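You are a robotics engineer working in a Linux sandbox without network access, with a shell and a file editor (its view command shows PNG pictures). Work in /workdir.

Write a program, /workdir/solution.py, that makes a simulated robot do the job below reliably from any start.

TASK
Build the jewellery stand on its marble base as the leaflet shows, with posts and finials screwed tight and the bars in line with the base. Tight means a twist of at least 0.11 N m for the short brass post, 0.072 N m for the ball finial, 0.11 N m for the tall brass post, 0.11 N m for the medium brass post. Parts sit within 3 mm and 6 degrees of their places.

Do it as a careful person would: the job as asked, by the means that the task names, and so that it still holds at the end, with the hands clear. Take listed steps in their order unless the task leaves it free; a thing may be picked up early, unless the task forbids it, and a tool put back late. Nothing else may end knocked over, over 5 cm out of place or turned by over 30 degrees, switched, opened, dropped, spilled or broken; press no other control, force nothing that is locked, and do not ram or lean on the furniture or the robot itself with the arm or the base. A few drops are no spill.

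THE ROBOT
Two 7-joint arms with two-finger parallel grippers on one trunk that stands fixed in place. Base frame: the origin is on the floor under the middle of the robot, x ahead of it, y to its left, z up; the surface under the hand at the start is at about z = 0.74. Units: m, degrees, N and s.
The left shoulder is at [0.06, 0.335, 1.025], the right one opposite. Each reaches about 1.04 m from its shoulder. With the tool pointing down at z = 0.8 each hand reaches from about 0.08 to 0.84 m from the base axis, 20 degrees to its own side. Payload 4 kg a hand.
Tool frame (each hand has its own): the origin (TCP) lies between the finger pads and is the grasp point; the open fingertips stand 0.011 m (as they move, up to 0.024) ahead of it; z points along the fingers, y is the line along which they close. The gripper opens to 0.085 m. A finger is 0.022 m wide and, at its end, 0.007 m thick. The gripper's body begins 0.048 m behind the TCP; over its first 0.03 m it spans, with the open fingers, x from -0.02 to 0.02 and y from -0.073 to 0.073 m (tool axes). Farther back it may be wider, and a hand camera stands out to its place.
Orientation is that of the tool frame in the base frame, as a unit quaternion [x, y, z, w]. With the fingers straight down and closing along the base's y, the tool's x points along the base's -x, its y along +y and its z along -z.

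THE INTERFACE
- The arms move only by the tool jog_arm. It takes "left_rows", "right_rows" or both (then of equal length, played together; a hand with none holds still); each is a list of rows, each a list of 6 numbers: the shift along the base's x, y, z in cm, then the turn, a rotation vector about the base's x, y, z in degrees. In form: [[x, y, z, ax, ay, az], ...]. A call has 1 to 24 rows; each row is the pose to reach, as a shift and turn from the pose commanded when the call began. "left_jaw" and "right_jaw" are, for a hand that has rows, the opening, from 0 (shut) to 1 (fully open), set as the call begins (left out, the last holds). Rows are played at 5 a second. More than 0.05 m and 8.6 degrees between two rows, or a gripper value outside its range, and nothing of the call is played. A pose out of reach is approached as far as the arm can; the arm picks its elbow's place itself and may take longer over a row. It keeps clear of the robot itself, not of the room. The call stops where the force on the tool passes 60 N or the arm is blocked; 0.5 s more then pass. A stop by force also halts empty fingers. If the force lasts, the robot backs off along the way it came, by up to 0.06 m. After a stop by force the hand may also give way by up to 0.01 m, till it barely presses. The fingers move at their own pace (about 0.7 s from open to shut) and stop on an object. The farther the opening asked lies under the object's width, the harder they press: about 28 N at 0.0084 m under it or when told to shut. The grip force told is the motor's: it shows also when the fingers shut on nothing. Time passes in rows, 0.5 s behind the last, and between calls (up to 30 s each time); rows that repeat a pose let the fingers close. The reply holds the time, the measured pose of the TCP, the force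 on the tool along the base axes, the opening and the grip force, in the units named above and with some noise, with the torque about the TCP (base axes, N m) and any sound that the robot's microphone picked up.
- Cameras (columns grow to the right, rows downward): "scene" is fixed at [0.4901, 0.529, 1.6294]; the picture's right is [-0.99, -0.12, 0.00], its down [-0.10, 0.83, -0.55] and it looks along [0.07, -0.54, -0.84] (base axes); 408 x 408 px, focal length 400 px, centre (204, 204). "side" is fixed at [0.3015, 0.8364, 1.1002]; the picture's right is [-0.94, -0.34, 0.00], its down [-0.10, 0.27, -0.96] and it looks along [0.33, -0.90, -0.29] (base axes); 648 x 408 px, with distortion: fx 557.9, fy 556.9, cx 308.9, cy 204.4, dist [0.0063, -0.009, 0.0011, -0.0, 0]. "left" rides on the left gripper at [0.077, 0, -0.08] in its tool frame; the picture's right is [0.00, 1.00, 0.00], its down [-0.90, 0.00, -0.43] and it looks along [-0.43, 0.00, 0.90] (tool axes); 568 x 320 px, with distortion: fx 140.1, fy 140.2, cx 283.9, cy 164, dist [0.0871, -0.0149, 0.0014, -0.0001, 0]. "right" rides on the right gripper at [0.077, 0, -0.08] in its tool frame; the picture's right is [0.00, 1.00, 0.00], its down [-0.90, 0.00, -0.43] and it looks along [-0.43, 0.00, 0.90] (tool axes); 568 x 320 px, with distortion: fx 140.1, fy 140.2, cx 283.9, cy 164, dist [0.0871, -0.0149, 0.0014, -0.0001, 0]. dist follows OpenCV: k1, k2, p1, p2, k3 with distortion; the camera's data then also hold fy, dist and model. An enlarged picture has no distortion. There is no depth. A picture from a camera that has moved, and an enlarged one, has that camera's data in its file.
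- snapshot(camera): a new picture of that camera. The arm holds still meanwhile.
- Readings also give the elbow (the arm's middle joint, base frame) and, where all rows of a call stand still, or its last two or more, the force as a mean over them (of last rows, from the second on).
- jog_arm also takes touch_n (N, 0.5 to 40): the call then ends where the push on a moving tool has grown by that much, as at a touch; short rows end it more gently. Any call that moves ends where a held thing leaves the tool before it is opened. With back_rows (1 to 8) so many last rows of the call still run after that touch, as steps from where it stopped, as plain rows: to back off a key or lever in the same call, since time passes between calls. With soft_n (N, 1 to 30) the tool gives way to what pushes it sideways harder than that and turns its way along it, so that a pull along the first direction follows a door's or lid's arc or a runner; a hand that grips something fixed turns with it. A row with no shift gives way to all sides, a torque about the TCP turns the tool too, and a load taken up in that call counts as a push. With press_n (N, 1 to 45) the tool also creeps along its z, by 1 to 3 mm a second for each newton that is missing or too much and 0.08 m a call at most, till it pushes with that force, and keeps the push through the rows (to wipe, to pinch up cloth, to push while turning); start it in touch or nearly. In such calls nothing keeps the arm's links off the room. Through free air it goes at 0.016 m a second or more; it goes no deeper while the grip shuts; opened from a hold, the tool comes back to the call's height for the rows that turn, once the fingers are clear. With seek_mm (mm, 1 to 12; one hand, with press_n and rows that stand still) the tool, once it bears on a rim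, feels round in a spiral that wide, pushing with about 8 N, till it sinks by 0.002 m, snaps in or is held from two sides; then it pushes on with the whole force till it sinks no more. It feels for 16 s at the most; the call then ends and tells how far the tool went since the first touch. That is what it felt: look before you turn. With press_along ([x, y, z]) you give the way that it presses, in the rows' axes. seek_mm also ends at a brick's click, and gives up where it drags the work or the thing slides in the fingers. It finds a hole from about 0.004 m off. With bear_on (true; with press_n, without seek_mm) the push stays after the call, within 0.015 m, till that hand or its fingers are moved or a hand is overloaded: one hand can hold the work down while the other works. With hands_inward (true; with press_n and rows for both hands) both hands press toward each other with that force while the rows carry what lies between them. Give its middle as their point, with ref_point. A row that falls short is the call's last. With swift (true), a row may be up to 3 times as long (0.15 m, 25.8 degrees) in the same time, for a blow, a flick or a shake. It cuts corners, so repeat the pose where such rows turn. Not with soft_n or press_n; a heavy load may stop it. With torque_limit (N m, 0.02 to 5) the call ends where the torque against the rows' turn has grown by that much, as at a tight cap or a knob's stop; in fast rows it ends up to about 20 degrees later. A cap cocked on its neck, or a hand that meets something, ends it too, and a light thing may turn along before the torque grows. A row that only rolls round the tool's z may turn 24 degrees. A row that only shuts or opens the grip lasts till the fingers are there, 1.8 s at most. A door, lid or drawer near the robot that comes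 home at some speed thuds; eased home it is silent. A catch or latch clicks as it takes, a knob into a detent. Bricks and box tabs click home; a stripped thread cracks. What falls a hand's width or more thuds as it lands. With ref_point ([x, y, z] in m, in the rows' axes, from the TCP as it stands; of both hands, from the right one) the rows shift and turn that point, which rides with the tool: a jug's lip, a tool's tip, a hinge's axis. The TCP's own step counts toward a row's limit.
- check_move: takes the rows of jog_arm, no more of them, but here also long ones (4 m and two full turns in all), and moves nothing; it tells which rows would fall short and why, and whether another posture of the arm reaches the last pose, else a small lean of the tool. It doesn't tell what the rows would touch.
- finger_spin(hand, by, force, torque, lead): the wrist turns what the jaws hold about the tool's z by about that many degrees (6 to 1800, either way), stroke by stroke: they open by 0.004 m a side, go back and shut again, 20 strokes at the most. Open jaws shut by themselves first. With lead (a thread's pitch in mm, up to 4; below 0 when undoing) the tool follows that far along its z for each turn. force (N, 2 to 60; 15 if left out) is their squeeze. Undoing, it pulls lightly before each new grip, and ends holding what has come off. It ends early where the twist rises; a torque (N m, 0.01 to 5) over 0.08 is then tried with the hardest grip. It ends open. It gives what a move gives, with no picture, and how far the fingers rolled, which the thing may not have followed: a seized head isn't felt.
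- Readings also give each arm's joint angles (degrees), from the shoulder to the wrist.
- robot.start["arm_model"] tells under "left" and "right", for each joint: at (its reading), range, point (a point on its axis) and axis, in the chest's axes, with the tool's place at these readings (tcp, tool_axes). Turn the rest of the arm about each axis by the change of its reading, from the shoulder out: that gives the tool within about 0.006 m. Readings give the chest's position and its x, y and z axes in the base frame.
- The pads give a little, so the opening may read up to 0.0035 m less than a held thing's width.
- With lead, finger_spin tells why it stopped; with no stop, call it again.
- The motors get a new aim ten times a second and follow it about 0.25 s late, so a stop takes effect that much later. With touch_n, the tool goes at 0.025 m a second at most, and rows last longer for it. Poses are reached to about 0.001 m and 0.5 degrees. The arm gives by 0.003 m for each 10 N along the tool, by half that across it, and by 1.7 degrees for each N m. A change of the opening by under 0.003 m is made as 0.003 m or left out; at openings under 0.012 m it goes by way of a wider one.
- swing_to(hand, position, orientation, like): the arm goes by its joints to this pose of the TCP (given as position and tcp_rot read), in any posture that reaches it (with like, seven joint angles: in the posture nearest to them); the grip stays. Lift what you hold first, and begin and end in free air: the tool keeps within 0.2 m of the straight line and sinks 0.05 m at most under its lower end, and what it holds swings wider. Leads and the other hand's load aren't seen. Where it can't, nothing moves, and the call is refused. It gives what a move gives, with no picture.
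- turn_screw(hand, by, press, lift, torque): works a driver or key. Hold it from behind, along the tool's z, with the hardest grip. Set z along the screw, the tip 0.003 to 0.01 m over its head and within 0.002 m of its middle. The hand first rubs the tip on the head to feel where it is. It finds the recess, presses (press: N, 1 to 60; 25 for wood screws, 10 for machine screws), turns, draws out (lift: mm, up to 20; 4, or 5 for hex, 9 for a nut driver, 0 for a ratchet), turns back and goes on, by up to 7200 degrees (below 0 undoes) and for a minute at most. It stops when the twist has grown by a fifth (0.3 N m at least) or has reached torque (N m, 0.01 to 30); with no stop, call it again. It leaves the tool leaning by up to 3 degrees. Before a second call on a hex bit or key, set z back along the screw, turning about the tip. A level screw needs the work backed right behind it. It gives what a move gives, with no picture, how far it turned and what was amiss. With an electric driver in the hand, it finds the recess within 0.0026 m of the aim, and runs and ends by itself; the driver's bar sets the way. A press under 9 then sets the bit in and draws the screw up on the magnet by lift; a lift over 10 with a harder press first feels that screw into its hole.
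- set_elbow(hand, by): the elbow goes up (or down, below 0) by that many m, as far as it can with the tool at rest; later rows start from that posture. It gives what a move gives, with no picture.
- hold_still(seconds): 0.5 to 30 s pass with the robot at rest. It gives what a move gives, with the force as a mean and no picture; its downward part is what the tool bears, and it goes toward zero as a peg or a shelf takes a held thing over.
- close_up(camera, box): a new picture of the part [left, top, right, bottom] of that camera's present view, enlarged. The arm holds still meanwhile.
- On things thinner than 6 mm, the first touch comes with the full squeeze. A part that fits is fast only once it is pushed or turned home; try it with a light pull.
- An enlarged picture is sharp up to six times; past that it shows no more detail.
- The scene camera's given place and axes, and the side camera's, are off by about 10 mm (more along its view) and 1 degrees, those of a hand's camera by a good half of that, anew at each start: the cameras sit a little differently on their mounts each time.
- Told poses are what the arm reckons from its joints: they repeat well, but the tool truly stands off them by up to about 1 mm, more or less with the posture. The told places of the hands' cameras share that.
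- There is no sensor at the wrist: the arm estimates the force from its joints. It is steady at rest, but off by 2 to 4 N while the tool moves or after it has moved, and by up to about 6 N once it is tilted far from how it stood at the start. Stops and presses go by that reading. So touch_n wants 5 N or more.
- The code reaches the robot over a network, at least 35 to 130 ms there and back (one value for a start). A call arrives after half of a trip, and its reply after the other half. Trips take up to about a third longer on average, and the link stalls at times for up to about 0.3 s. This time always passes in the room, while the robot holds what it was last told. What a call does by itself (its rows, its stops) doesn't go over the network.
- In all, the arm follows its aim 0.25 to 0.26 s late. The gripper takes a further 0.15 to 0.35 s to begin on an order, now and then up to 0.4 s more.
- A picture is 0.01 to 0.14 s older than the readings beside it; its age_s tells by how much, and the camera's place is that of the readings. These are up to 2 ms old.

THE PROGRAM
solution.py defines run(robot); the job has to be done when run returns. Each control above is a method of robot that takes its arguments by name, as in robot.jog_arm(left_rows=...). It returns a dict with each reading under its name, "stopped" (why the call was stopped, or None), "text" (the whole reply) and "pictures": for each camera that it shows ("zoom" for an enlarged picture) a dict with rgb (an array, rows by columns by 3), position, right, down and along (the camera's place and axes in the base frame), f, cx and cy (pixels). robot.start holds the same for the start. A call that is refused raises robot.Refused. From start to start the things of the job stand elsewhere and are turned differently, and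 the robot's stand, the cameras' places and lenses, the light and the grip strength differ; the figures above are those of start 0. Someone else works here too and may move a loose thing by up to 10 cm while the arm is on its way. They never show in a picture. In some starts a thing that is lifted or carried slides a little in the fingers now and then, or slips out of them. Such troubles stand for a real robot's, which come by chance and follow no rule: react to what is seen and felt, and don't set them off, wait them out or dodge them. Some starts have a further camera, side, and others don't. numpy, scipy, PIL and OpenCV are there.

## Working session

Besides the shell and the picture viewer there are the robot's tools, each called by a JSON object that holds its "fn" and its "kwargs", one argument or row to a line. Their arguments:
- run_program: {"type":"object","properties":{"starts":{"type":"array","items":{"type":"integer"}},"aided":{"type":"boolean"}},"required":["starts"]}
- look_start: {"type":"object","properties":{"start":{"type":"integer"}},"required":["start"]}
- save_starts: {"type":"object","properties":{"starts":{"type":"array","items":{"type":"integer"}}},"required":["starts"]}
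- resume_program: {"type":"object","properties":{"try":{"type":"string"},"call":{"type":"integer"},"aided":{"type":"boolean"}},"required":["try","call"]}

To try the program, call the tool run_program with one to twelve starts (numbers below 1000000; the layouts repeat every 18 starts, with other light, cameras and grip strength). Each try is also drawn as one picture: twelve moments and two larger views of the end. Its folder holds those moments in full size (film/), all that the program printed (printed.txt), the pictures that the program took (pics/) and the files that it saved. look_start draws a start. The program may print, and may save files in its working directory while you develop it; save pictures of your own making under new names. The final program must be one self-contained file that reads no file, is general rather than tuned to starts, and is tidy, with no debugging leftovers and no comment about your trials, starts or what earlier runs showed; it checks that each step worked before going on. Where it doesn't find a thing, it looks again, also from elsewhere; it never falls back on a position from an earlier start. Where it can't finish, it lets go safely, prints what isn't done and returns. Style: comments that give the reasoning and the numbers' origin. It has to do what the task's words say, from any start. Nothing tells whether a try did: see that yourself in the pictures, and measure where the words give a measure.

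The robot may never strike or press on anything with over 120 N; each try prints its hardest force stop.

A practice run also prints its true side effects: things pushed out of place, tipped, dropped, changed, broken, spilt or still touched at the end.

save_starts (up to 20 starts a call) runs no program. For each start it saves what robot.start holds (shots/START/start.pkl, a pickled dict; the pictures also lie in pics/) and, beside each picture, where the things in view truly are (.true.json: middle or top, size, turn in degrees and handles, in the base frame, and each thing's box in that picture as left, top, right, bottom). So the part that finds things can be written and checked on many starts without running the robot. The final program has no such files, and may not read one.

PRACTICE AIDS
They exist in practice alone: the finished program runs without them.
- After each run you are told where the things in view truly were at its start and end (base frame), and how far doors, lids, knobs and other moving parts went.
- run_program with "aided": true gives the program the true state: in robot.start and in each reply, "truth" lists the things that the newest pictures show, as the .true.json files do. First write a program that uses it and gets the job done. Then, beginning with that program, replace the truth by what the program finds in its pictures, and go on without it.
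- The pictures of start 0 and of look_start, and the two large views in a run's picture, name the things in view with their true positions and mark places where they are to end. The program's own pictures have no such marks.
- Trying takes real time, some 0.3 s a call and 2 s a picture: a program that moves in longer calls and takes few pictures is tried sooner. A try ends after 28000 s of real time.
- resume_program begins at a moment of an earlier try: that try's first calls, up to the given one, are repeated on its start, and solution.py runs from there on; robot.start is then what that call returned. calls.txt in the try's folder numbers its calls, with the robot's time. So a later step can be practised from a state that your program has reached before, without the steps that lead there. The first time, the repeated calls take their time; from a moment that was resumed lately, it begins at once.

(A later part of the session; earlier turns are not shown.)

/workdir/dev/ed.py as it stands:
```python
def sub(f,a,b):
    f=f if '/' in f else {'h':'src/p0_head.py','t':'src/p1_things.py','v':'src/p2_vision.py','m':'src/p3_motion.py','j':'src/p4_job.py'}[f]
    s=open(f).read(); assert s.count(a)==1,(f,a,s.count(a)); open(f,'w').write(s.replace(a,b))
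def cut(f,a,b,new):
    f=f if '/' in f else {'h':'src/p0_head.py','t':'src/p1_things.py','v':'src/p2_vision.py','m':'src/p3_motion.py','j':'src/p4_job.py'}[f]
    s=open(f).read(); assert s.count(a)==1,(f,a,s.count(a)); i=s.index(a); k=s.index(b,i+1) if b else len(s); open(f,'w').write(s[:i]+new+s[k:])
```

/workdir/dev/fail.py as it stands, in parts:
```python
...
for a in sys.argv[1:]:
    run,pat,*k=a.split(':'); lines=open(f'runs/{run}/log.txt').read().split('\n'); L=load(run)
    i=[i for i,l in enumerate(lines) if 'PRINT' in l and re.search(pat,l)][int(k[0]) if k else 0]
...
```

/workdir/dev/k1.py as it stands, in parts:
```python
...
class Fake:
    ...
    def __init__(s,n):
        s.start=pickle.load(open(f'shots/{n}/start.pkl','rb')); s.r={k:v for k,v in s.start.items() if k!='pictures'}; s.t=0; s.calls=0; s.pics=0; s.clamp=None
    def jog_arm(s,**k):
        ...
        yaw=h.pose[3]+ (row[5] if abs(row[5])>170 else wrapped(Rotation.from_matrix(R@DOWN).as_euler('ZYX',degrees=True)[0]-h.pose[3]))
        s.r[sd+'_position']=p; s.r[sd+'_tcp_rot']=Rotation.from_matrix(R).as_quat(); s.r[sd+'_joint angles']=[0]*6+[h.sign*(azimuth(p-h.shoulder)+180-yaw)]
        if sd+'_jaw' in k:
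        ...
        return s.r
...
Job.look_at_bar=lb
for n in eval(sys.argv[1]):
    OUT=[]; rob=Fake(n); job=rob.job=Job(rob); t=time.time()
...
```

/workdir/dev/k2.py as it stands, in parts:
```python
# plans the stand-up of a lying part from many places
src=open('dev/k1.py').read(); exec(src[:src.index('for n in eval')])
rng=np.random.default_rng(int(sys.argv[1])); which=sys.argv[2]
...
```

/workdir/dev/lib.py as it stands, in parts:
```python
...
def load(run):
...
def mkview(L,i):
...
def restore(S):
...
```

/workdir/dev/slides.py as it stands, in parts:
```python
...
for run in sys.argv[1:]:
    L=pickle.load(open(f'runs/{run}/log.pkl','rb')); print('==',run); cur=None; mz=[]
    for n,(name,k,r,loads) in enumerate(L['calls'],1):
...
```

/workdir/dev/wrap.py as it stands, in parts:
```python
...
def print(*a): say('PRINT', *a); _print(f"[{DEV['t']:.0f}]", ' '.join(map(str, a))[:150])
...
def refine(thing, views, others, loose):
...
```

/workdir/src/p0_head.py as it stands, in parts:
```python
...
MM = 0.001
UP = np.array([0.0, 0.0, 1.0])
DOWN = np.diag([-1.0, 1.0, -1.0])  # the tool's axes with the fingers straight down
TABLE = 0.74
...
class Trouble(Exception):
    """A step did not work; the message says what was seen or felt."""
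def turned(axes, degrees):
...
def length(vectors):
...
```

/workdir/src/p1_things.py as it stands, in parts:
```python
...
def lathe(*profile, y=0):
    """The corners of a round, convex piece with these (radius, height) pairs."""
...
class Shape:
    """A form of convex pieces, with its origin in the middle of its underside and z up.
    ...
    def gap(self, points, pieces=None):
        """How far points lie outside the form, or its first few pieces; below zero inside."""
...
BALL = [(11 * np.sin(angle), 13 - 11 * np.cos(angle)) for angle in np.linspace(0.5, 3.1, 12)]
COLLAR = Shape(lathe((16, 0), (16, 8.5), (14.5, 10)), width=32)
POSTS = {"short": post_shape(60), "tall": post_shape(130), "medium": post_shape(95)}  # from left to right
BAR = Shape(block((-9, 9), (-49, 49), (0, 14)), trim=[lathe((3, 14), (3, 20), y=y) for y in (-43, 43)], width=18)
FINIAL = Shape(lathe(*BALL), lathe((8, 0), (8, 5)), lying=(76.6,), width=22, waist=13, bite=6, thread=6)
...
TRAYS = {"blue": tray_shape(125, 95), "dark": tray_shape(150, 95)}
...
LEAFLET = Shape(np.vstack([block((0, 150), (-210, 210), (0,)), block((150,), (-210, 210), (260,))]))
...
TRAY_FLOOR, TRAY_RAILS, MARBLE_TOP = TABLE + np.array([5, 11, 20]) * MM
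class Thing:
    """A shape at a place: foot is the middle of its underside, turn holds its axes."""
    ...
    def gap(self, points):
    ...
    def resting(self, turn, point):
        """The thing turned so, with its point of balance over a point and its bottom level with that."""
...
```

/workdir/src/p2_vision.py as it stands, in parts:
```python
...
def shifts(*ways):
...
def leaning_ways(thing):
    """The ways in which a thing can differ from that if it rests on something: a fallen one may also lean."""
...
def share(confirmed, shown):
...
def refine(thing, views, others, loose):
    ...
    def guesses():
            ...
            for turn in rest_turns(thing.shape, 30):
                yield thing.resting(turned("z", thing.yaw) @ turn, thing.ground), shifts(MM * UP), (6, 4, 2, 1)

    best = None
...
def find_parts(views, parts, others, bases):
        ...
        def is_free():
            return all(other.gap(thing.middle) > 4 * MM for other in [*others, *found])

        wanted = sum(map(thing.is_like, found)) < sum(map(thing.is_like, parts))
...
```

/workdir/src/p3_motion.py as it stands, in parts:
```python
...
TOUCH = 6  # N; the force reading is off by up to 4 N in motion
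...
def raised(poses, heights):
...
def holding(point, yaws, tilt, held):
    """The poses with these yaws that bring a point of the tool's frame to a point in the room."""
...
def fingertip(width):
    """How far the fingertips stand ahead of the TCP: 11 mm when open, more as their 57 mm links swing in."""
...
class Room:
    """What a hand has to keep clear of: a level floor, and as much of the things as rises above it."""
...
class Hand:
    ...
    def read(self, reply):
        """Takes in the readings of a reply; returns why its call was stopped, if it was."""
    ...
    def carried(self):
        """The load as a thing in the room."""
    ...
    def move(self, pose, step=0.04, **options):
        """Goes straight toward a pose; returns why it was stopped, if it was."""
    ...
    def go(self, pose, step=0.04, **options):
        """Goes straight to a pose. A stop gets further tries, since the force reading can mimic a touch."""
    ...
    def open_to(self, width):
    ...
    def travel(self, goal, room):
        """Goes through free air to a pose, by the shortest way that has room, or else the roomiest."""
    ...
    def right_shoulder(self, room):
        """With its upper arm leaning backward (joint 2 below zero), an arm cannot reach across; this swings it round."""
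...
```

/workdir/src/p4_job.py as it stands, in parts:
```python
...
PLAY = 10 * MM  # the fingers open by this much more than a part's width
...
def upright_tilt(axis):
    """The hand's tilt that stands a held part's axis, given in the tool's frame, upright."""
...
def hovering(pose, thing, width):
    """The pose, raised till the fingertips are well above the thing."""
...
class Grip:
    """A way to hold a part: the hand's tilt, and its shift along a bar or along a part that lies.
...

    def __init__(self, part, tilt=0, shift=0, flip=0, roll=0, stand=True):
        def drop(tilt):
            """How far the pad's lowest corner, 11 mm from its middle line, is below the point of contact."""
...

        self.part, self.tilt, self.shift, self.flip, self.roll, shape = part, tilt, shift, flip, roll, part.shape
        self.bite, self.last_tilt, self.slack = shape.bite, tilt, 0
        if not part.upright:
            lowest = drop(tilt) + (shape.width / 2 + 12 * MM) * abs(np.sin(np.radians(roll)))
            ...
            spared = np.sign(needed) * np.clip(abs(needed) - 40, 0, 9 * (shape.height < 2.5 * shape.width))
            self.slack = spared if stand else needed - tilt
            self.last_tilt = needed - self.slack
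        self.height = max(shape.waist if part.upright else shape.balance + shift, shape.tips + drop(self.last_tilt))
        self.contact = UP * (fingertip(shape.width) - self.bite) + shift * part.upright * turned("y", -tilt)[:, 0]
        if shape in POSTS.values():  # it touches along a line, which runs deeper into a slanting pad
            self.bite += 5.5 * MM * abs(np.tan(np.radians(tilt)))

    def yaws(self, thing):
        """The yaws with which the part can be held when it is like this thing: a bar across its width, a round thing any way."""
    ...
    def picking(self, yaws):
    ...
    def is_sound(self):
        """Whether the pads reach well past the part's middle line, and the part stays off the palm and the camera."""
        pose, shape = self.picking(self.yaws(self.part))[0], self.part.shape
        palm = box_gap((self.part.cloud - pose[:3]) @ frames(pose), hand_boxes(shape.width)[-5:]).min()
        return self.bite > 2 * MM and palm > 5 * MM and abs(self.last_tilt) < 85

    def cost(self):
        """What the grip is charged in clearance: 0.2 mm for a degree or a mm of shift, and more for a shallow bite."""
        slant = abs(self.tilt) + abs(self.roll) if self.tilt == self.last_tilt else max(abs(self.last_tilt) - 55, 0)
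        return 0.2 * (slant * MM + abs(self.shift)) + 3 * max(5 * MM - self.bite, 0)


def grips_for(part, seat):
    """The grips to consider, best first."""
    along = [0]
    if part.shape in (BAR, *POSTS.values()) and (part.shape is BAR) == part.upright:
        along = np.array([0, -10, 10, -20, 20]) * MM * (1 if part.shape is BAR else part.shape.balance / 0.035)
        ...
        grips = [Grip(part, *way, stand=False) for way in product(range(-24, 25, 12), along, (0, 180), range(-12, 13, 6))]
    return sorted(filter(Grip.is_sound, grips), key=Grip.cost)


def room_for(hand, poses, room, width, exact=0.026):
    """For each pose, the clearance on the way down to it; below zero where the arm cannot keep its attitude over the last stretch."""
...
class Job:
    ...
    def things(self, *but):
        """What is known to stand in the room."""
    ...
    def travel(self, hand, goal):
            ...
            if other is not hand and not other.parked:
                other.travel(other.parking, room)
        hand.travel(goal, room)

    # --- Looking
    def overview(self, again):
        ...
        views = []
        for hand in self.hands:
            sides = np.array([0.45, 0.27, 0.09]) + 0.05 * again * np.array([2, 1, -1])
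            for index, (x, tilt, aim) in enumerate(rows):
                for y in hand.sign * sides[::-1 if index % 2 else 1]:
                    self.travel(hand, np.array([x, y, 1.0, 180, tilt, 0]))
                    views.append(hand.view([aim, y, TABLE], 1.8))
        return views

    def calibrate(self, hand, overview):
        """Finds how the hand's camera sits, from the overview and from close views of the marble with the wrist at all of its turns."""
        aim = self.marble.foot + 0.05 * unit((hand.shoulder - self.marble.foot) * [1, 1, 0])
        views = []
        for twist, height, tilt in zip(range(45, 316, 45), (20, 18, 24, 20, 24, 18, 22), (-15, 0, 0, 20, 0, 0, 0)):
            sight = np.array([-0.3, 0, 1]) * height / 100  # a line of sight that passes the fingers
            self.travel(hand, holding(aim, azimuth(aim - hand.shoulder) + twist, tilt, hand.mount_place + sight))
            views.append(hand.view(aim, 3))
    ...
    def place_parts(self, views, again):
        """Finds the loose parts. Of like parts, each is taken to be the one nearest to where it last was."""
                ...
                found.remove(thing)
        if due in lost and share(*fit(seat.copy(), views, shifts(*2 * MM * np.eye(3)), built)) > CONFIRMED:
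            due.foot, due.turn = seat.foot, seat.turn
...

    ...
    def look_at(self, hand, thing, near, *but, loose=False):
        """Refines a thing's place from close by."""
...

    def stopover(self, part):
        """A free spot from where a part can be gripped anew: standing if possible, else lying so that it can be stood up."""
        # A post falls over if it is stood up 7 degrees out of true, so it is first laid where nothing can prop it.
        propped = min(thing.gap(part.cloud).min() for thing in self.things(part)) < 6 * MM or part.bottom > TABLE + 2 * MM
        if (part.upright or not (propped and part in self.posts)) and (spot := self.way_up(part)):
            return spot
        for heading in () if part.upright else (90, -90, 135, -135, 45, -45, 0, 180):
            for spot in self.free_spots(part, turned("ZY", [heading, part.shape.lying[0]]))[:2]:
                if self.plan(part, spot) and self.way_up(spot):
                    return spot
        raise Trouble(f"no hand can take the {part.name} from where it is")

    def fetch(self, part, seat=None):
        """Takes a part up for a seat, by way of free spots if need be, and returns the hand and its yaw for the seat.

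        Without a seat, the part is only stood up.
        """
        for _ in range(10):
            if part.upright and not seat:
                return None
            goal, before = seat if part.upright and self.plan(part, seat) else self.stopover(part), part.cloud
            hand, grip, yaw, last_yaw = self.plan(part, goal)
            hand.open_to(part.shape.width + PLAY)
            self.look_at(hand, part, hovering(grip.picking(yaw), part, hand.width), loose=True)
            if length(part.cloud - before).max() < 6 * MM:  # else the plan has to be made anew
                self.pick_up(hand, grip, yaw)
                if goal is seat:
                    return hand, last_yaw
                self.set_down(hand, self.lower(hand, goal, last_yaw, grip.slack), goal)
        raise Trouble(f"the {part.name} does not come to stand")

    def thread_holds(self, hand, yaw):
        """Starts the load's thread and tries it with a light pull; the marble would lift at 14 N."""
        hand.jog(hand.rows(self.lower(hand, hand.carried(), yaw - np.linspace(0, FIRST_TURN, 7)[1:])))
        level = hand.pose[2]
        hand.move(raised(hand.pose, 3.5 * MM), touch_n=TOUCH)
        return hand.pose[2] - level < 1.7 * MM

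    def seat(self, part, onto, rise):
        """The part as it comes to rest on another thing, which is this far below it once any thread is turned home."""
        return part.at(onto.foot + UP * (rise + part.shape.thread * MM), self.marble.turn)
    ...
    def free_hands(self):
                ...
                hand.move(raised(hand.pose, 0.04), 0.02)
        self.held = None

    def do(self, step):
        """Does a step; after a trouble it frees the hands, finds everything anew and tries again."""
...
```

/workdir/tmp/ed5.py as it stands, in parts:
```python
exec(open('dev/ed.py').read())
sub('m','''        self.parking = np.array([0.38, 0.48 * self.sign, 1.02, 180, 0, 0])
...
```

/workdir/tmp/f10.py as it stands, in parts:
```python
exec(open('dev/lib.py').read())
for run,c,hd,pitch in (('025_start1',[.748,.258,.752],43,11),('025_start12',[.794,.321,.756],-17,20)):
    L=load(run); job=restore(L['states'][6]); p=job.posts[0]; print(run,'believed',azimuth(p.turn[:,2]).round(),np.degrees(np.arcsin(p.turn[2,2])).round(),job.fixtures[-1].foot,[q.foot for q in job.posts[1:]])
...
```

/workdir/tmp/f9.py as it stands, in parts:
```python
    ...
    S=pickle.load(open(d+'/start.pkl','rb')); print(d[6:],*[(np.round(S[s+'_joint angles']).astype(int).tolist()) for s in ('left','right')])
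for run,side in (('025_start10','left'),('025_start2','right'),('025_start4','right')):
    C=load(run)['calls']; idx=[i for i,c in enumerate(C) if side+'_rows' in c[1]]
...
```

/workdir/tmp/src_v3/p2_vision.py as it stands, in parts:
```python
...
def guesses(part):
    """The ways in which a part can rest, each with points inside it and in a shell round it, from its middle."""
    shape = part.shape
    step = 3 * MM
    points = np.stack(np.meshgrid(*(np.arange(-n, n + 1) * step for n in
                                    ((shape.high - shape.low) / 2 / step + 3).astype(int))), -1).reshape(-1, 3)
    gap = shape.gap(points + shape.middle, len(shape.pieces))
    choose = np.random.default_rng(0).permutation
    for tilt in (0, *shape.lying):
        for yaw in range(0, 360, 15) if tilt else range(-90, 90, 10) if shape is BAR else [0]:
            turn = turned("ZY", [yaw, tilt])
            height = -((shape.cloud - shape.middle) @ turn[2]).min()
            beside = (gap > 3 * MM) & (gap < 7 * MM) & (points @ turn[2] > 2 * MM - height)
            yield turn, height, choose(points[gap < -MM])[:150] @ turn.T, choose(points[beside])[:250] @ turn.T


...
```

```bash
cd /workdir; cp -r src tmp/src_v4; cat > tmp/ed6.py <<'E'
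exec(open('dev/ed.py').read())
sub('j','''                other.travel(other.parking, room)
        hand.travel(goal, room)''','''                other.travel(other.parking, room)
        hand.right_shoulder(room)
        hand.travel(goal, room)''')
cut('j','''        for hand in self.hands:
            if hand.load:
                level''','''        self.held = None

    def do''','''        for hand in self.hands:
            if hand.load:
                level = hand.pose[2]
                hand.move(raised(hand.pose, 0.025), touch_n=10)
                if hand.pose[2] > level + 5 * MM:  # else a thread has taken it
                    with suppress(Trouble):
                        self.put_away(hand)
            if hand.load:  # it is left on whatever is under it
                hand.move(raised(hand.pose, TABLE - hand.carried().bottom), touch_n=TOUCH)
                self.let_go(hand, hand.carried())
            elif not hand.parked:
                if hand.width < 0.08:
                    hand.open_to(hand.width + PLAY)
                hand.move(raised(hand.pose, 0.04), 0.02)
''')
# grips
sub('j','''        self.part, self.tilt, self.shift, self.flip, self.roll, shape = part, tilt, shift, flip, roll, part.shape
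        self.bite, self.last_tilt, self.slack = shape.bite, tilt, 0
''','''        self.part, self.tilt, self.shift, self.flip, self.roll, shape = part, tilt, shift, flip, roll, part.shape
        self.bite, self.last_tilt, self.slack, self.stand = shape.bite, tilt, 0, stand
''')
sub('j','def __init__(self, part, tilt=0, shift=0, flip=0, roll=0, stand=True):','def __init__(self, part, tilt=0, shift=0, flip=0, roll=0, stand=False):')
sub('j','''            self.slack = spared if stand else needed - tilt
''','''            self.slack = spared if stand else upright_tilt(turned("ZY", [-flip, shape.lying[0]])[:, 2] @ DOWN)
''')
sub('j','''slant = abs(self.tilt) + abs(self.roll) if self.tilt == self.last_tilt else max(abs(self.last_tilt) - 55, 0)''',
'''slant = max(abs(self.last_tilt) - 55, 0) if self.stand else abs(self.tilt) + abs(self.roll)''')
cut('j','''    along = [0]
''','''    return sorted(filter(Grip.is_sound''','''    shape = part.shape
    along = np.array([0, -10, 10, -20, 20]) * shape.balance / 35 if shape in POSTS.values() else np.zeros(1)
    if part.upright:
        along = np.array([0, -10, 10, -20, 20, -30, 30, -38, 38] if shape is BAR else [0]) * MM
        grips = [Grip(part, *way) for way in product(range(-30, 31, 6), along)]
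    elif seat.upright:
        grips = [Grip(part, *way, stand=True) for way in product(range(-42, 63, 4), along[::2], (0, 180))]
    else:  # a ball that only has to get away can be taken from any side
        flips, rolls = (range(0, 360, 45), [0]) if shape is FINIAL else ((0, 180), range(-12, 13, 6))
        grips = [Grip(part, *way) for way in product(range(-24, 25, 12), along, flips, rolls)]
''')
cut('j','''    def stopover(self, part):''','''    def thread_holds''','''    def stopover(self, part):
        """A free spot from where a part can be gripped anew: standing if possible, else lying so that it can be stood up."""
        # A post falls over if it is stood up 7 degrees out of true, so it is first laid where nothing can prop it.
        propped = min(thing.gap(part.cloud).min() for thing in self.things(part)) < 6 * MM or part.bottom > TABLE + 2 * MM
        if (part.upright or not (propped and part in self.posts)) and (spot := self.way_up(part)):
            return spot
        for heading in () if part.upright else (90, -90, 135, -135, 45, -45, 0, 180):
            for spot in self.free_spots(part, turned("ZY", [heading, part.shape.lying[0]]))[:2]:
                if self.plan(part, spot) and self.way_up(spot):
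                    return spot
        return None

    def has_moved(self, hand, part, pose):
        """Looks at a loose part from above a pose; true if it is so far from what was known that a plan has to be made anew."""
        before = part.cloud
        self.look_at(hand, part, hovering(pose, part, hand.width), loose=True)
        return length(part.cloud - before).max() > 6 * MM

    def take(self, part, goal, set_down=True):
        """Picks a part up for a goal, unless it has moved; returns the hand and its yaw for the goal."""
        hand, grip, yaw, last_yaw = self.plan(part, goal)
        hand.open_to(part.shape.width + PLAY)
        if self.has_moved(hand, part, grip.picking(yaw)):
            return None
        self.pick_up(hand, grip, yaw)
        if set_down:
            self.set_down(hand, self.lower(hand, goal, last_yaw, grip.slack), goal)
        return hand, last_yaw

    def make_room(self, part):
        """Takes away the nearest loose neighbour of a part that no hand can take, if a close look bears that out."""
        if self.has_moved(self.hands[int(part.foot[1] < 0)], part, holding(part.middle, 180, 0, 0 * UP)):
            return
        gaps = {other: other.gap(part.cloud).min() for other in self.parts if other not in (part, *self.mounted)}
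        for other in sorted(gaps, key=gaps.get):
            if gaps[other] < 0.08 and (spot := self.way_up(other)):
                self.take(other, spot)
                return
        raise Trouble(f"no hand can take the {part.name} from where it is")

    def fetch(self, part, seat=None):
        """Takes a part up for a seat, by way of free spots if need be, and returns the hand and its yaw for the seat.

        Without a seat, the part is only stood up.
        """
        for _ in range(10):
            if part.upright and not seat:
                return None
            if part.upright and self.plan(part, seat):
                if taken := self.take(part, seat, set_down=False):
                    return taken
            elif spot := self.stopover(part):
                self.take(part, spot)
            else:
                self.make_room(part)
        raise Trouble(f"the {part.name} cannot be got hold of")

''')
sub('t','COLLAR = Shape(lathe((16, 0), (16, 8.5), (14.5, 10)), width=32)','COLLAR = Shape(lathe((16, 0), (16, 8.5), (14.5, 10)), lying=(40,), width=32, balance=5)  # it may lean on its stud')
sub('j','''        if due in lost and share(''','''        if due in lost and (again or not self.variety) and share(''')
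sub('v','''            return all(other.gap(thing.middle) > 4 * MM for other in [*others, *found])
''','''            printed = any(base.shape is LEAFLET and base.gap(thing.middle) < -8 * MM for base in bases)
            return not printed and all(other.gap(thing.middle) > 4 * MM for other in [*others, *found])
''')
sub('v','''                yield thing.resting(turned("z", thing.yaw) @ turn, thing.ground), shifts(MM * UP), (6, 4, 2, 1)
''','''                guess = thing.resting(turned("z", thing.yaw) @ turn, thing.ground)
                yield guess, leaning_ways(guess), (6, 4, 2, 1)
''')
sub('dev/k1.py',"s.r[sd+'_joint angles']=[0]*6+","s.r[sd+'_joint angles']=[10]*6+")
sub('dev/k1.py',"s.r={k:v for k,v in s.start.items() if k!='pictures'};","s.start['left_joint angles'][1]=10; s.r={k:v for k,v in s.start.items() if k!='pictures'};")
E
python tmp/ed6.py; cat dev/v11.py; cat tmp/f5.py
```

```text
# full survey offline on logged views
exec(open('dev/lib.py').read())
import types
def true_of(thing, truth):
    key = {'collar': 'collar', 'bar': 'bar', 'finial': 'finial'}.get(thing.name, thing.name.split()[0] if 'post' in thing.name else thing.name.split()[-1])
    c = [t for t in truth if key in t['name'] and (key != 'pot' or 'lid' not in t['name'])]
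    return min(c, key=lambda t: length(t['centre'] - thing.middle)) if c else None
_far=fit_at_rest; TR=[]
def fit_at_rest(t,*a): r=_far(t,*a); TR.append(f"{t.name[:4]}{chr(126)*(not t.upright)}{r:.2f}"); return r
for run in sys.argv[1:]:
    L=load(run); t0=time.time(); TR.clear()
    job=Job(types.SimpleNamespace(start=pickle.load(open('shots/0/start.pkl','rb'))))
    V={i:mkview(L,i) for i in range(1,27)}
    for i,v in V.items(): v.camera=job.hands[int(6<i<20)].camera; v.correct(v.camera.offset)
    def cal(hand,ov):
        views=[V[i] for i in (range(13,20) if hand.side=='right' else range(20,27))]
        assert calibrate(hand.camera,views+[v for v in ov if v.camera is hand.camera],job.marble); return views
    job.calibrate=cal; views=[V[i] for i in range(1,13)]
    job.place_marble(views); t1=time.time(); job.fixtures=find_fixtures(views,job.marble); t2=time.time()
    try: job.place_parts(views,False)
    except Trouble as e: print(e)
    T=[t for v in views for t in v.truth]
    print(run,job.marble.foot,round(job.marble.yaw,2),[(t.name,t.foot[:2].round(3).tolist(),round(t.yaw)) for t in job.fixtures],'cpu',np.diff([t0,t1,t2,time.time()]).round())
    print('   ',' '.join(TR)); print('   ',' '.join(f"{p.name[:4]}{((p.middle-true_of(p,T)['centre'])*1000).round().astype(int)}" for p in job.parts if p.foot is not None))
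    import resource; print('   rss MB',resource.getrusage(resource.RUSAGE_SELF).ru_maxrss/1024)
exec(open('dev/lib.py').read())
for run in sys.argv[1:]:
    run=run.split('/')[1]; L=load(run); t0=time.time()
    for f in L['fits']:
        if f['who']!='look_at': continue
        b=unpack(f['before']); a0=unpack(f['after']); s0=share(*f['r'])
        loose=b.bottom<.757 and b.shape not in (RING,)
        if s0>.95: continue
        V=[mkview(L,i) for i in f['views']]; O=[unpack(o) for o in f['others']]
        a,c,n=refine(b,V,O,loose)
        if length(a.cloud-a0.cloud).max()>.001 or share(c,n)<.7: print(run[9:],f['views'][-1],b.name,loose,'old',round(s0,2),'new',(c/np.maximum(n,1)).round(2),'up',a0.upright,a.upright,round(azimuth(a.turn[:,2])),((a.middle-a0.middle)*1000).round(1))
```

```bash
cd /workdir; cat > tmp/g1.py <<'E'
# re-run the survey's place_parts on logged overview views, then the close look
exec(open('dev/lib.py').read())
for run,step,z,zz in (('025_start3',2,42,(43,44)),('025_start4',2,42,(43,44))):
    L=load(run); job=restore(L['states'][step]); job.due=job.collars[0],job.seat(job.collars[0],job.studs[0],0)
    V=[mkview(L,i) for i in range(z-11,z+1)]; job.variety=1
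    for again in (False,True):
        try: job.place_parts(V,again); break
        except Trouble as e: print(e)
    T=[t for v in V for t in v.truth if 'collar' in t['name'] and t['tilt']]
    c=job.collars[0]; print(run,again,c.middle,c.turn[:,2],T[0]['centre'],T[0]['tilt'])
    a,cf,n=refine(c,[mkview(L,i) for i in zz],job.things(c,job.marble),True); print('  close',a.middle,a.turn[:,2],cf/n)
    c.foot,c.turn=a.foot,a.turn
    for h in job.hands: h.pose=h.parking
    s=job.stopover(c); print('  stopover',s and (s.foot,s.upright))
    if s: h,g,y,l=job.plan(c,s); print('  ',h.side,g.tilt,g.last_tilt,g.bite,g.height,y,l)
E
python tmp/g1.py; (python dev/v11.py 024_start57 024_start59 024_start61 > tmp/o1.txt &  python dev/v11.py 024_start62 024_start65 024_start68 > tmp/o2.txt; wait); cat tmp/o1.txt tmp/o2.txt | grep -v rss | cut -c1-330
```

```text
025_start3 False [0.675 0.158 0.774] [ 0.328 -0.553  0.766] [0.675, 0.157, 0.773] 38
  close [0.676 0.159 0.774] [ 0.32  -0.557  0.766] [0.977 0.952]
  stopover (array([0.463, 0.141, 0.74 ]), np.True_)
   left -10 30.00000000000001 0.012784089084550188 0.01857134591146381 119.88213955456263 90
025_start4 False [0.666 0.058 0.774] [ 0.489 -0.417  0.766] [0.667, 0.057, 0.775] 47
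  close [0.667 0.057 0.774] [ 0.531 -0.497  0.686] [0.978 0.938]
  stopover (array([0.463, 0.04 , 0.74 ]), np.True_)
   left 2 40.0 0.014 0.019795285910217626 136.93741384436123 225
024_start57 [0.623 0.06  0.76 ] -0.07 [('tray', [0.656, 0.328], -1), ('tray', [0.67, -0.22], -1), ('leaflet', [0.822, 0.135], 0)] cpu [ 9.  7. 16.]
    coll0.94 coll0.96 fini0.80 coll0.88 fini0.79 fini0.89 crea0.99 teal0.99 bar0.94 bar0.82 pink0.99 bar0.89 medi0.95 pot0.97 tall0.89 shor0.84 lid0.96
    coll[1 0 0] coll[0 0 0] coll[0 0 0] shor[ 1 -1  0] tall[1 0 1] medi[1 0 0] bar[0 0 0] bar[0 0 0] bar[0 0 0] fini[ 0 -1  0] fini[ 0 -1  0] fini[ -1 -61   0] pink[0 0 0] teal[0 0 0] crea[0 0 0] pot[0 0 0] lid[0 0 0]
024_start59 [0.573 0.01  0.76 ] -0.05 [('tray', [0.618, 0.292], -3), ('tray', [0.62, -0.27], 1), ('leaflet', [0.785, 0.009], 0)] cpu [ 9.  7. 16.]
    fini0.82 fini0.74 fini0.82 coll0.81 coll0.84 coll0.89 teal0.97 crea0.98 bar0.90 bar0.86 pink1.00 shor0.79 bar0.95 pot0.84 tall0.94 medi0.92 lid0.95
    coll[1 0 0] coll[0 0 0] coll[0 0 0] shor[1 0 0] tall[ 0 -1  1] medi[0 0 0] bar[-1  1  0] bar[0 0 0] bar[0 0 0] fini[0 0 0] fini[-1  0  0] fini[ -4 -59   0] pink[0 0 0] teal[0 0 0] crea[0 0 0] pot[0 0 0] lid[0 0 0]
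024_start61 [0.573 0.01  0.76 ] -0.01 [('tray', [0.608, 0.282], -3), ('tray', [0.62, -0.27], 1), ('leaflet', [0.785, 0.01], 0)] cpu [10.  7. 17.]
    coll0.90 coll0.86 coll0.87 fini0.81 fini0.73 fini0.78 crea0.91 bar0.94 pink0.97 bar0.94 bar0.96 shor0.85 teal~0.96 tall0.94 pot0.86 medi0.89 lid0.93
    coll[ 0 -1  0] coll[-1 -1  0] coll[-1 -1  0] shor[-1 -1  0] tall[-1 -1  1] medi[ 0 -1  0] bar[0 0 0] bar[0 0 0] bar[0 0 0] fini[0 0 0] fini[-1  0  0] fini[ -4 -60   0] pink[0 0 0] teal[0 0 0] crea[0 0 0] pot[0 0 0] lid[0 0 0]
024_start62 [0.573 0.01  0.76 ] -0.06 [('tray', [0.598, 0.27], -4), ('tray', [0.62, -0.27], 1), ('leaflet', [0.787, 0.084], -1)] cpu [10.  7. 16.]
    coll0.86 coll0.86 coll0.84 fini0.75 fini0.74 fini0.73 teal0.97 bar0.98 bar0.93 shor0.81 bar0.97 lid0.25 pink0.88 pot0.95 medi0.92 crea0.86 tall0.94 lid0.91
    coll[ 0 -1  0] coll[ 0 -1  0] coll[0 0 0] shor[0 0 0] tall[ 0 -1  1] medi[ 0 -1  0] bar[0 0 0] bar[0 0 0] bar[0 0 0] fini[ 0 -1  0] fini[-1 -1  0] fini[ -5 -60   0] pink[0 0 0] teal[0 0 0] crea[0 0 0] pot[0 0 0] lid[0 0 0]
024_start65 [0.573 0.11  0.76 ] -0.0 [('tray', [0.618, 0.394], -4), ('tray', [0.62, -0.17], 1), ('leaflet', [0.78, 0.161], 3)] cpu [ 9.  7. 16.]
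    coll0.86 coll0.83 coll0.92 fini0.76 fini0.80 fini0.82 teal1.00 bar0.86 medi0.82 crea0.98 bar0.88 pink0.99 shor0.86 bar0.96 pot0.72 tall0.94 lid0.93
    coll[-1  0  0] coll[ 0 -1  0] coll[-1 -1  0] shor[0 0 0] tall[ 0 -1  1] medi[-1  0  0] bar[-1  0  0] bar[0 0 0] bar[0 0 0] fini[-1  0  0] fini[-1  0  0] fini[ -5 -60   0] pink[0 0 0] teal[0 0 0] crea[0 0 0] pot[0 0 0] lid[0 0 0]
024_start68 [0.573 0.01  0.76 ] -0.01 [('tray', [0.604, 0.288], -5), ('tray', [0.62, -0.268], -1), ('leaflet', [0.785, 0.01], 0)] cpu [ 9.  8. 18.]
    coll0.87 coll0.85 coll0.85 fini0.78 fini0.72 fini0.78 teal0.98 bar0.95 bar0.94 shor0.86 bar0.95 crea0.90 pot0.93 medi0.90 lid0.22 tall0.94 pink0.89 lid0.92
    coll[-1 -1  0] coll[0 0 0] coll[0 0 0] shor[0 0 0] tall[ 0 -1  1] medi[0 0 0] bar[0 1 0] bar[0 0 0] bar[0 0 0] fini[ 0 -1  0] fini[0 0 0] fini[ -6 -60   0] pink[0 1 0] teal[0 1 0] crea[0 1 0] pot[0 1 0] lid[0 1 0]
```

```bash
cd /workdir; cat > tmp/ed7.py <<'E'
exec(open('dev/ed.py').read())
sub('j','''        """Whether the pads reach well past the part's middle line, and the part stays off the palm and the camera."""
''','''        """Whether the pads lie well over the part's middle line, and the part stays off the palm and the camera."""
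''')
sub('j','''        return self.bite > 2 * MM and palm > 5 * MM and abs(self.last_tilt) < 85''','''        beside = (self.height - shape.height) * abs(np.sin(np.radians(self.last_tilt)))
        return self.bite > 2 * MM and beside < 4 * MM and palm > 5 * MM and abs(self.last_tilt) < 85''')
E
python tmp/ed7.py; python tmp/g1.py; (python dev/k1.py '[0,2,3,4,6]' > tmp/o1.txt 2>&1 & python dev/k1.py '[7,10,11,13,17]' > tmp/o2.txt 2>&1; wait); cat tmp/o1.txt tmp/o2.txt
```

```text
025_start3 False [0.675 0.158 0.774] [ 0.328 -0.553  0.766] [0.675, 0.157, 0.773] 38
  close [0.676 0.159 0.774] [ 0.32  -0.557  0.766] [0.977 0.952]
  stopover (array([0.463, 0.141, 0.74 ]), np.True_)
   left 14 -26.000000000000007 0.012201289594298535 0.01778852905920735 299.8821395545626 255
025_start4 False [0.666 0.058 0.774] [ 0.489 -0.417  0.766] [0.667, 0.057, 0.775] 47
  close [0.667 0.057 0.774] [ 0.531 -0.497  0.686] [0.978 0.938]
  stopover (array([0.463, 0.057, 0.75 ]), np.False_)
   left 0 6.669605776404666 0.014 0.017182836123683203 136.93741384436123 270.0
0 ([], array([0., 0., 0.]))
   col:l0 col:l0 col:l0 sho:l-6 [l290] med:l6 [r290] tal:l0 [l290] bar:r6 bar:r0 bar:r6s-30 fin:l0 [l120] fin:l6 [l295] fin:l0 [l295] pin:r12 tea:r12 cre:r0 pot:r0 lid:r0 [r295] [l120]
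   sim 1327 calls 745 pics 198 cpu 32
2 ([], array([0., 0., 0.]))
   cre:l-38>57 col:l0 col:l0 col:l0 sho:l-6 [l290] med:l6 [r290] tal:l0 [l290] bar:r6 bar:r0 bar:r-6s30 fin:l0 [l120] fin:l6 [l295] fin:l0 [l295] pin:r12 tea:r12 cre:l24 pot:r0 lid:r0 [r295] [l120]
   sim 1353 calls 755 pics 201 cpu 31
3 ([], array([0.05, 0.05, 0.  ]))
   col:l0 col:l0 col:l-6 sho:l-6 [l290] med:l6 [r290] tal:l0 [l290] bar:l-12 bar:r-18 bar:r0s-30 fin:l0 [l120] fin:l12 [r295] fin:l0 [l295] pin:r12 tea:r12 cre:r18 pot:r-6 lid:r6 [r295] [l295] [l120]
   sim 1381 calls 766 pics 198 cpu 29
4 ([], array([ 0.05, -0.05,  0.  ]))
   col:l0 col:l6 col:r-6 sho:l-6 [l290] med:l18 [r285] tal:l6 [r290] bar:r12 bar:r0 bar:r0s30 fin:l0 [l120] fin:l18 [r295] fin:l12 [r295] pin:r12 tea:r12 cre:r18 pot:r-6 lid:r-6 [r295] [l120]
   sim 1363 calls 745 pics 198 cpu 32
6 ([], array([ 0. , -0.1,  0. ]))
   col:l0 col:l0 col:r0 sho:l-6 [l290] med:l18 [r290] tal:l6 [r290] bar:r0 bar:r0 bar:r0s30 fin:l0 [l120] fin:r0 [r295] fin:l12 [r295] pin:r12 tea:r12 cre:r0 pot:r0 lid:r0 [r295] [r120]
   sim 1347 calls 741 pics 198 cpu 32
7 ([], array([0., 0., 0.]))
   cre:r54>-41 col:l0 col:l0 col:l0 sho:l-6 [l290] med:l6 [r290] tal:l0 [l290] bar:r6 bar:r0 bar:r0s-38 fin:l0 [l120] fin:l6 [l295] fin:l0 [l295] pin:r-12 tea:r12 cre:l24 pot:r0 lid:r0 [r295] [l120]
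   sim 1375 calls 766 pics 201 cpu 31
10 ([], array([ 0.05, -0.1 ,  0.  ]))
   col:l0 col:l6 col:r0 sho:l6 [l285] med:l24 [r285] tal:l12 [r285] bar:r6 bar:r0 bar:r0s30 fin:l0 [l120] fin:r12 [r295] fin:l18 [r295] pin:r-6 tea:r12 cre:r18 pot:r-6 lid:r0 [r295] [r120]
   sim 1373 calls 754 pics 198 cpu 31
11 ([], array([0. , 0.1, 0. ]))
   col:l0 col:l0 col:l0 sho:l-6 [l285] med:l0 [l290] tal:l0 [l285] bar:l0 bar:r-12 bar:r-6s30 fin:l0 [l120] fin:l0 [l295] fin:l0 [l295] pin:r-12 tea:r12 cre:r18 pot:r0 lid:r0 [r295] [l295] [l120]
   sim 1313 calls 741 pics 198 cpu 32
13 ([], array([0.05, 0.  , 0.  ]))
   col:l0 col:l0 col:l12 sho:l-6 [l290] med:l12 [r290] tal:l6 [l290] bar:r18s10 bar:r12 bar:r0s30 fin:l0 [l120] fin:l18 [r295] fin:l6 [l295] pin:r-12 tea:r12 cre:r18 pot:r-6 lid:r-6 [r295] [l295] [l120]
   sim 1342 calls 743 pics 198 cpu 31
17 ([], array([0.  , 0.05, 0.  ]))
   col:l0 col:l0 col:l0 sho:l-6 [l290] med:l0 [l290] tal:l0 [l290] bar:l-6 bar:r-6 bar:r-6s-30 fin:l0 [l120] fin:l0 [l295] fin:l0 [l295] pin:r18 tea:r12 cre:r0 pot:r0 lid:r0 [r295] [l120]
   sim 1294 calls 729 pics 198 cpu 33
```

```bash
cd /workdir; cat > tmp/ed8.py <<'E'
exec(open('dev/ed.py').read())
cut('j','''    shape = part.shape
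    along = np''','''    return sorted(filter(Grip.is_sound''','''    shape, along = part.shape, np.zeros(1)
    if shape is BAR:  # held far out, it would pivot where it meets its post, so that is only for moving it aside
        along = np.array([0, -10, 10, -20, 20] + [-30, 30, -38, 38] * (seat.bottom < MARBLE_TOP)) * MM
    elif shape in POSTS.values() and not part.upright:
        along = np.array([0, -2, 2, -4, 4]) / 7 * shape.balance
    if part.upright:
        grips = [Grip(part, *way) for way in product(range(-30, 31, 6), along)]
    elif seat.upright:
        grips = [Grip(part, *way, stand=True) for way in product(range(-42, 63, 4), along[::2], (0, 180))]
    else:  # a ball that only has to get away can be taken from any side
        flips, rolls = (range(0, 360, 45), [0]) if shape is FINIAL else ((0, 180), range(-12, 13, 6))
        grips = [Grip(part, *way) for way in product(range(-24, 25, 12), along, flips, rolls)]
''')
E
python tmp/ed8.py; sed -i 's/\[-30, 30, -38, 38\] \* (seat.bottom < MARBLE_TOP)/[-30, 30, -38, 38] * int(seat.bottom < MARBLE_TOP)/' src/p4_job.py
cat > tmp/g2.py <<'E'
# stuck states of run 025 on the kinematic stand-in
src=open('dev/k1.py').read(); exec(src[:src.index('for n in eval')])
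def unpack(p): return Thing(p[0],{**globals(),**POSTS,**TRAYS}[p[1]],p[2],p[3],p[4])
def restore(job,S):
    job.calibrated=True
    for t,(foot,turn) in zip((job.marble,*job.studs,*job.pegs,job.ring,*job.parts),S['things']): t.foot,t.turn=foot,turn
    job.fixtures=[unpack(p) for p in S['fixtures']]; job.mounted+=[job.parts[i] for i in S['mounted']]; job.finials[:]=[job.parts[i] for i in S['finials']]
for run,step,pick,pose in (('025_start1',6,lambda j:j.posts[0],([.748,.258,.752],43,101)),('025_start12',6,lambda j:j.posts[0],([.794,.321,.756],-17,110)),
    ('025_start6',None,None,None),('025_start17',None,None,None),('025_start10',None,None,None)):
    L=pickle.load(open(f'runs/{run}/log.pkl','rb')); OUT=[]; rob=Fake(0); job=rob.job=Job(rob); t=time.time()
    for h in job.hands: h.go(h.parking)
    if step is None:
        lines=open(f'runs/{run}/log.txt').read().split('\n'); i=[i for i,l in enumerate(lines) if 'no hand' in l][0]; word=lines[i].split('take the ')[1].split(' from')[0]
        step=int([l for l in lines[i:] if 'STEP' in l][0].split('STEP')[1].split()[0]); restore(job,L['states'][step])
        p=min((q for q in job.parts if q.name==word and q not in job.mounted),key=lambda q:(q.upright,length(q.foot-job.marble.foot)))
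    else:
        restore(job,L['states'][step]); p=pick(job); p.turn=turned('ZY',pose[1:]); p.foot=np.array(pose[0])-p.turn@p.shape.middle
    print(run,p.name,p.middle,p.turn[:,2],job.marble.foot)
    try:
        if p.upright: s=job.stopover(p); s and job.take(p,s); print(s and s.foot)
        else: job.fetch(p)
    except Trouble as e: OUT.append('TROUBLE '+str(e))
    print('   ',' '.join(OUT),'cpu',round(time.time()-t),flush=True)
E
python tmp/g2.py
```

```text
025_start1 short post [0.748 0.258 0.752] [ 0.718  0.669 -0.191] [0.573 0.01  0.76 ]
    tal:l0 sho:l0s-17r6>11 sho:l-30s9>60 cpu 20
025_start12 short post [0.794 0.321 0.756] [ 0.899 -0.275 -0.342] [0.623 0.06  0.76 ]
    tal:l0 sho:l0s-17r6>20 sho:r30s17>-60 cpu 15
025_start6 bar [ 0.639 -0.092  0.77 ] [0. 0. 1.] [ 0.573 -0.09   0.76 ]
None
     cpu 4
025_start17 bar [ 0.552 -0.113  0.75 ] [0. 0. 1.] [0.573 0.059 0.76 ]
None
     cpu 3
025_start10 finial [ 0.577 -0.239  0.751] [0.952 0.2   0.232] [ 0.623 -0.09   0.76 ]
    TROUBLE no hand can take the finial from where it is cpu 4
```

```bash
cd /workdir; sed -i 's/flips, rolls = (range(0, 360, 45), \[0\])/flips, rolls = (range(0, 360, 15), [0])/' src/p4_job.py; cat >> tmp/g2.py <<'E'
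    if p.shape is BAR:
        room=Room(job.things(p),p.bottom); out=[]
        for tilt,shift in product(range(-48,49,6),(0,-.02,.02,-.03,.03,-.038,.038)):
            g=Grip(p,tilt,shift)
            for h in job.hands:
                P=g.picking(g.yaws(p)); r=room_for(h,P,room,.028); r2=room_for(h,P,room,.022)
                out.append((float(round(r.max()*1000,1)),float(round(r2.max()*1000,1)),tilt,shift,h.side,bool(g.is_sound())))
        print(sorted(out)[::-1][:8]); print([(t.name,t.foot) for t in job.things(p) if t.gap(p.cloud).min()<.05], p.yaw)
E
sed -i "s/^for run,step,pick,pose in ((.*/for run,step,pick,pose in (/" tmp/g2.py; python tmp/g2.py
```

```text
025_start6 bar [ 0.639 -0.092  0.77 ] [0. 0. 1.] [ 0.573 -0.09   0.76 ]
None
     cpu 4
[(0.6, 0.6, -12, -0.03, 'right', True), (0.0, 0.0, 48, 0.038, 'right', True), (0.0, 0.0, 48, 0.038, 'left', True), (0.0, 0.0, 48, 0.03, 'right', True), (0.0, 0.0, 48, 0.03, 'left', True), (0.0, 0.0, 48, 0.02, 'right', True), (0.0, 0.0, 48, 0.02, 'left', True), (0.0, 0.0, 48, 0, 'right', True)]
[('marble', array([ 0.573, -0.09 ,  0.76 ])), ('stud', array([ 0.612, -0.09 ,  0.76 ])), ('collar', array([0.612, 0.016, 0.76 ])), ('collar', array([ 0.612, -0.091,  0.76 ])), ('collar', array([ 0.613, -0.197,  0.76 ])), ('tall post', array([ 0.612, -0.091,  0.773]))] 0.851790372396195
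025_start17 bar [ 0.552 -0.113  0.75 ] [0. 0. 1.] [0.573 0.059 0.76 ]
None
     cpu 3
[(0.0, 0.0, 48, -0.038, 'left', True), (0.0, 0.0, 42, 0.02, 'left', True), (0.0, 0.0, 42, 0, 'left', True), (0.0, 0.0, 42, -0.02, 'left', True), (0.0, 0.0, 42, -0.03, 'left', True), (0.0, 0.0, 42, -0.038, 'left', True), (0.0, 0.0, 36, 0.038, 'left', True), (0.0, 0.0, 36, 0.03, 'left', True)]
[('marble', array([0.573, 0.059, 0.76 ])), ('tray', array([ 0.622, -0.222,  0.74 ])), ('collar', array([ 0.612, -0.048,  0.76 ])), ('bar', array([ 0.555, -0.221,  0.751])), ('bar', array([ 0.602, -0.221,  0.751]))] -92.35685984770438
025_start10 finial [ 0.577 -0.239  0.751] [0.952 0.2   0.232] [ 0.623 -0.09   0.76 ]
    TROUBLE no hand can take the finial from where it is cpu 8
```

```bash
cd /workdir; cat >> tmp/g2.py <<'E'
    if p.shape is FINIAL:
        room=Room(job.things(p),p.bottom); out=[]
        for tilt,flip in product(range(-36,37,12),range(0,360,15)):
            g=Grip(p,tilt,0,flip)
            for h in job.hands:
                P=g.picking(g.yaws(p)); r=room_for(h,P,room,.032); r2=room_for(h,P,room,.027)
                out.append((float(round(r.max()*1000,1)),float(round(r2.max()*1000,1)),tilt,flip,h.side,bool(g.is_sound())))
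        print(sorted(out)[::-1][:8]); print([(t.name,t.foot) for t in job.things(p) if t.gap(p.cloud).min()<.05], p.yaw)
E
sed -i "s/^    ('025_start6',None,None,None),('025_start17',None,None,None),('025_start10',None,None,None)):/    ('025_start10',None,None,None),):/" tmp/g2.py; python tmp/g2.py
```

```text
025_start10 finial [ 0.577 -0.239  0.751] [0.952 0.2   0.232] [ 0.623 -0.09   0.76 ]
    TROUBLE no hand can take the finial from where it is cpu 8
[(1.6, 1.5, 36, 255, 'right', True), (1.6, 1.5, -36, 75, 'right', True), (0.8, 0.8, 0, 255, 'right', True), (0.8, 0.8, 0, 75, 'right', True), (0.5, 0.5, 12, 255, 'right', True), (0.5, 0.5, -12, 75, 'right', True), (0.3, 0.3, 24, 255, 'right', True), (0.3, 0.3, -24, 75, 'right', True)]
[('marble', array([ 0.623, -0.09 ,  0.76 ])), ('tray', array([ 0.67, -0.37,  0.74])), ('ring', array([ 0.584, -0.17 ,  0.76 ]))] 11.873827754365081
```

```bash
cd /workdir; cat > tmp/ed9.py <<'E'
exec(open('dev/ed.py').read())
sub('j','''        self.height = max(shape.waist if part.upright else shape.balance + shift, shape.tips + drop(self.last_tilt))
        self.contact = UP * (fingertip(shape.width) - self.bite) + shift * part.upright * turned("y", -tilt)[:, 0]
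''','''        axial = shift * (shape in POSTS.values())
        self.height = max(shape.waist if part.upright else shape.balance + axial, shape.tips + drop(self.last_tilt))
        self.contact = UP * (fingertip(shape.width) - self.bite) + (shift - axial) * turned("y", -tilt)[:, 0]
''')
sub('j','''    else:  # a ball that only has to get away can be taken from any side
        flips, rolls = (range(0, 360, 15), [0]) if shape is FINIAL else ((0, 180), range(-12, 13, 6))
        grips = [Grip(part, *way) for way in product(range(-24, 25, 12), along, flips, rolls)]
''','''    elif shape is FINIAL:  # a ball that only has to get away can be taken from any side
        grips = [Grip(part, *way) for way in product((0, -15, 15), (0, -5 * MM, 5 * MM), range(0, 360, 15))]
    else:
        grips = [Grip(part, *way) for way in product(range(-24, 25, 12), along, (0, 180), range(-12, 13, 6))]
''')
E
python tmp/ed9.py; python tmp/g2.py | cut -c1-200; (python dev/k2.py 1 finial 8 > tmp/o1.txt 2>&1 & python dev/k2.py 2 post 9 > tmp/o2.txt 2>&1; wait); cat tmp/o1.txt tmp/o2.txt
```

```text
025_start10 finial [ 0.577 -0.239  0.751] [0.952 0.2   0.232] [ 0.623 -0.09   0.76 ]
    fin:r-15s-5>-15 fin:r26>-42 cpu 3
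[(15.0, 15.0, 24, 345, 'right', True), (15.0, 15.0, 24, 345, 'left', True), (15.0, 15.0, 24, 330, 'right', True), (15.0, 15.0, 24, 330, 'left', True), (15.0, 15.0, 24, 315, 'right', True), (15.0, 15.0
[] -0.002305225767400998
2 finial [0.564 0.042] 4 fin:r-14>54 cpu 1
2 finial [0.701 0.032] -170 fin:l30>-40 cpu 1
2 finial [ 0.512 -0.012] -61 fin:r26>-42 cpu 1
2 finial [0.464 0.395] 173 fin:l-15>-15 fin:r-18>50 cpu 1
7 finial [0.649 0.232] -138 fin:l26>-42 cpu 1
9 finial [ 0.767 -0.387] 41 fin:r0 fin:r-26>42 cpu 2
12 finial [0.425 0.119] -15 fin:r-26>42 cpu 1
9 finial [0.736 0.008] 127 fin:l-18>50 cpu 1
2 short post [0.437 0.084] -86 sho:r-34>56 cpu 1
2 tall post [0.569 0.112] 82 tal:l0r6 tal:l-34>56 cpu 2
2 medium post [0.415 0.17 ] 168 med:r-14s27>76 cpu 1
2 short post [0.408 0.28 ] -16 sho:r0>0 sho:r-34>56 cpu 3
6 tall post [0.602 0.367] -18 tal:l-26>64 cpu 0
1 medium post [0.423 0.405] 90 med:l22s27>-68 cpu 1
6 short post [ 0.42  -0.093] -65 sho:l-30>60 cpu 0
8 tall post [0.764 0.388] -48 tal:l0 tal:l-34>56 cpu 2
5 medium post [ 0.426 -0.265] -105 med:r-42s27>48 cpu 1
```

```bash
cd /workdir; python dev/mk.py; du -sh runs; df -h . | tail -1
```

```text
4.1G	runs
/dev/vda        252G  5.6G   76G   7% /
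```

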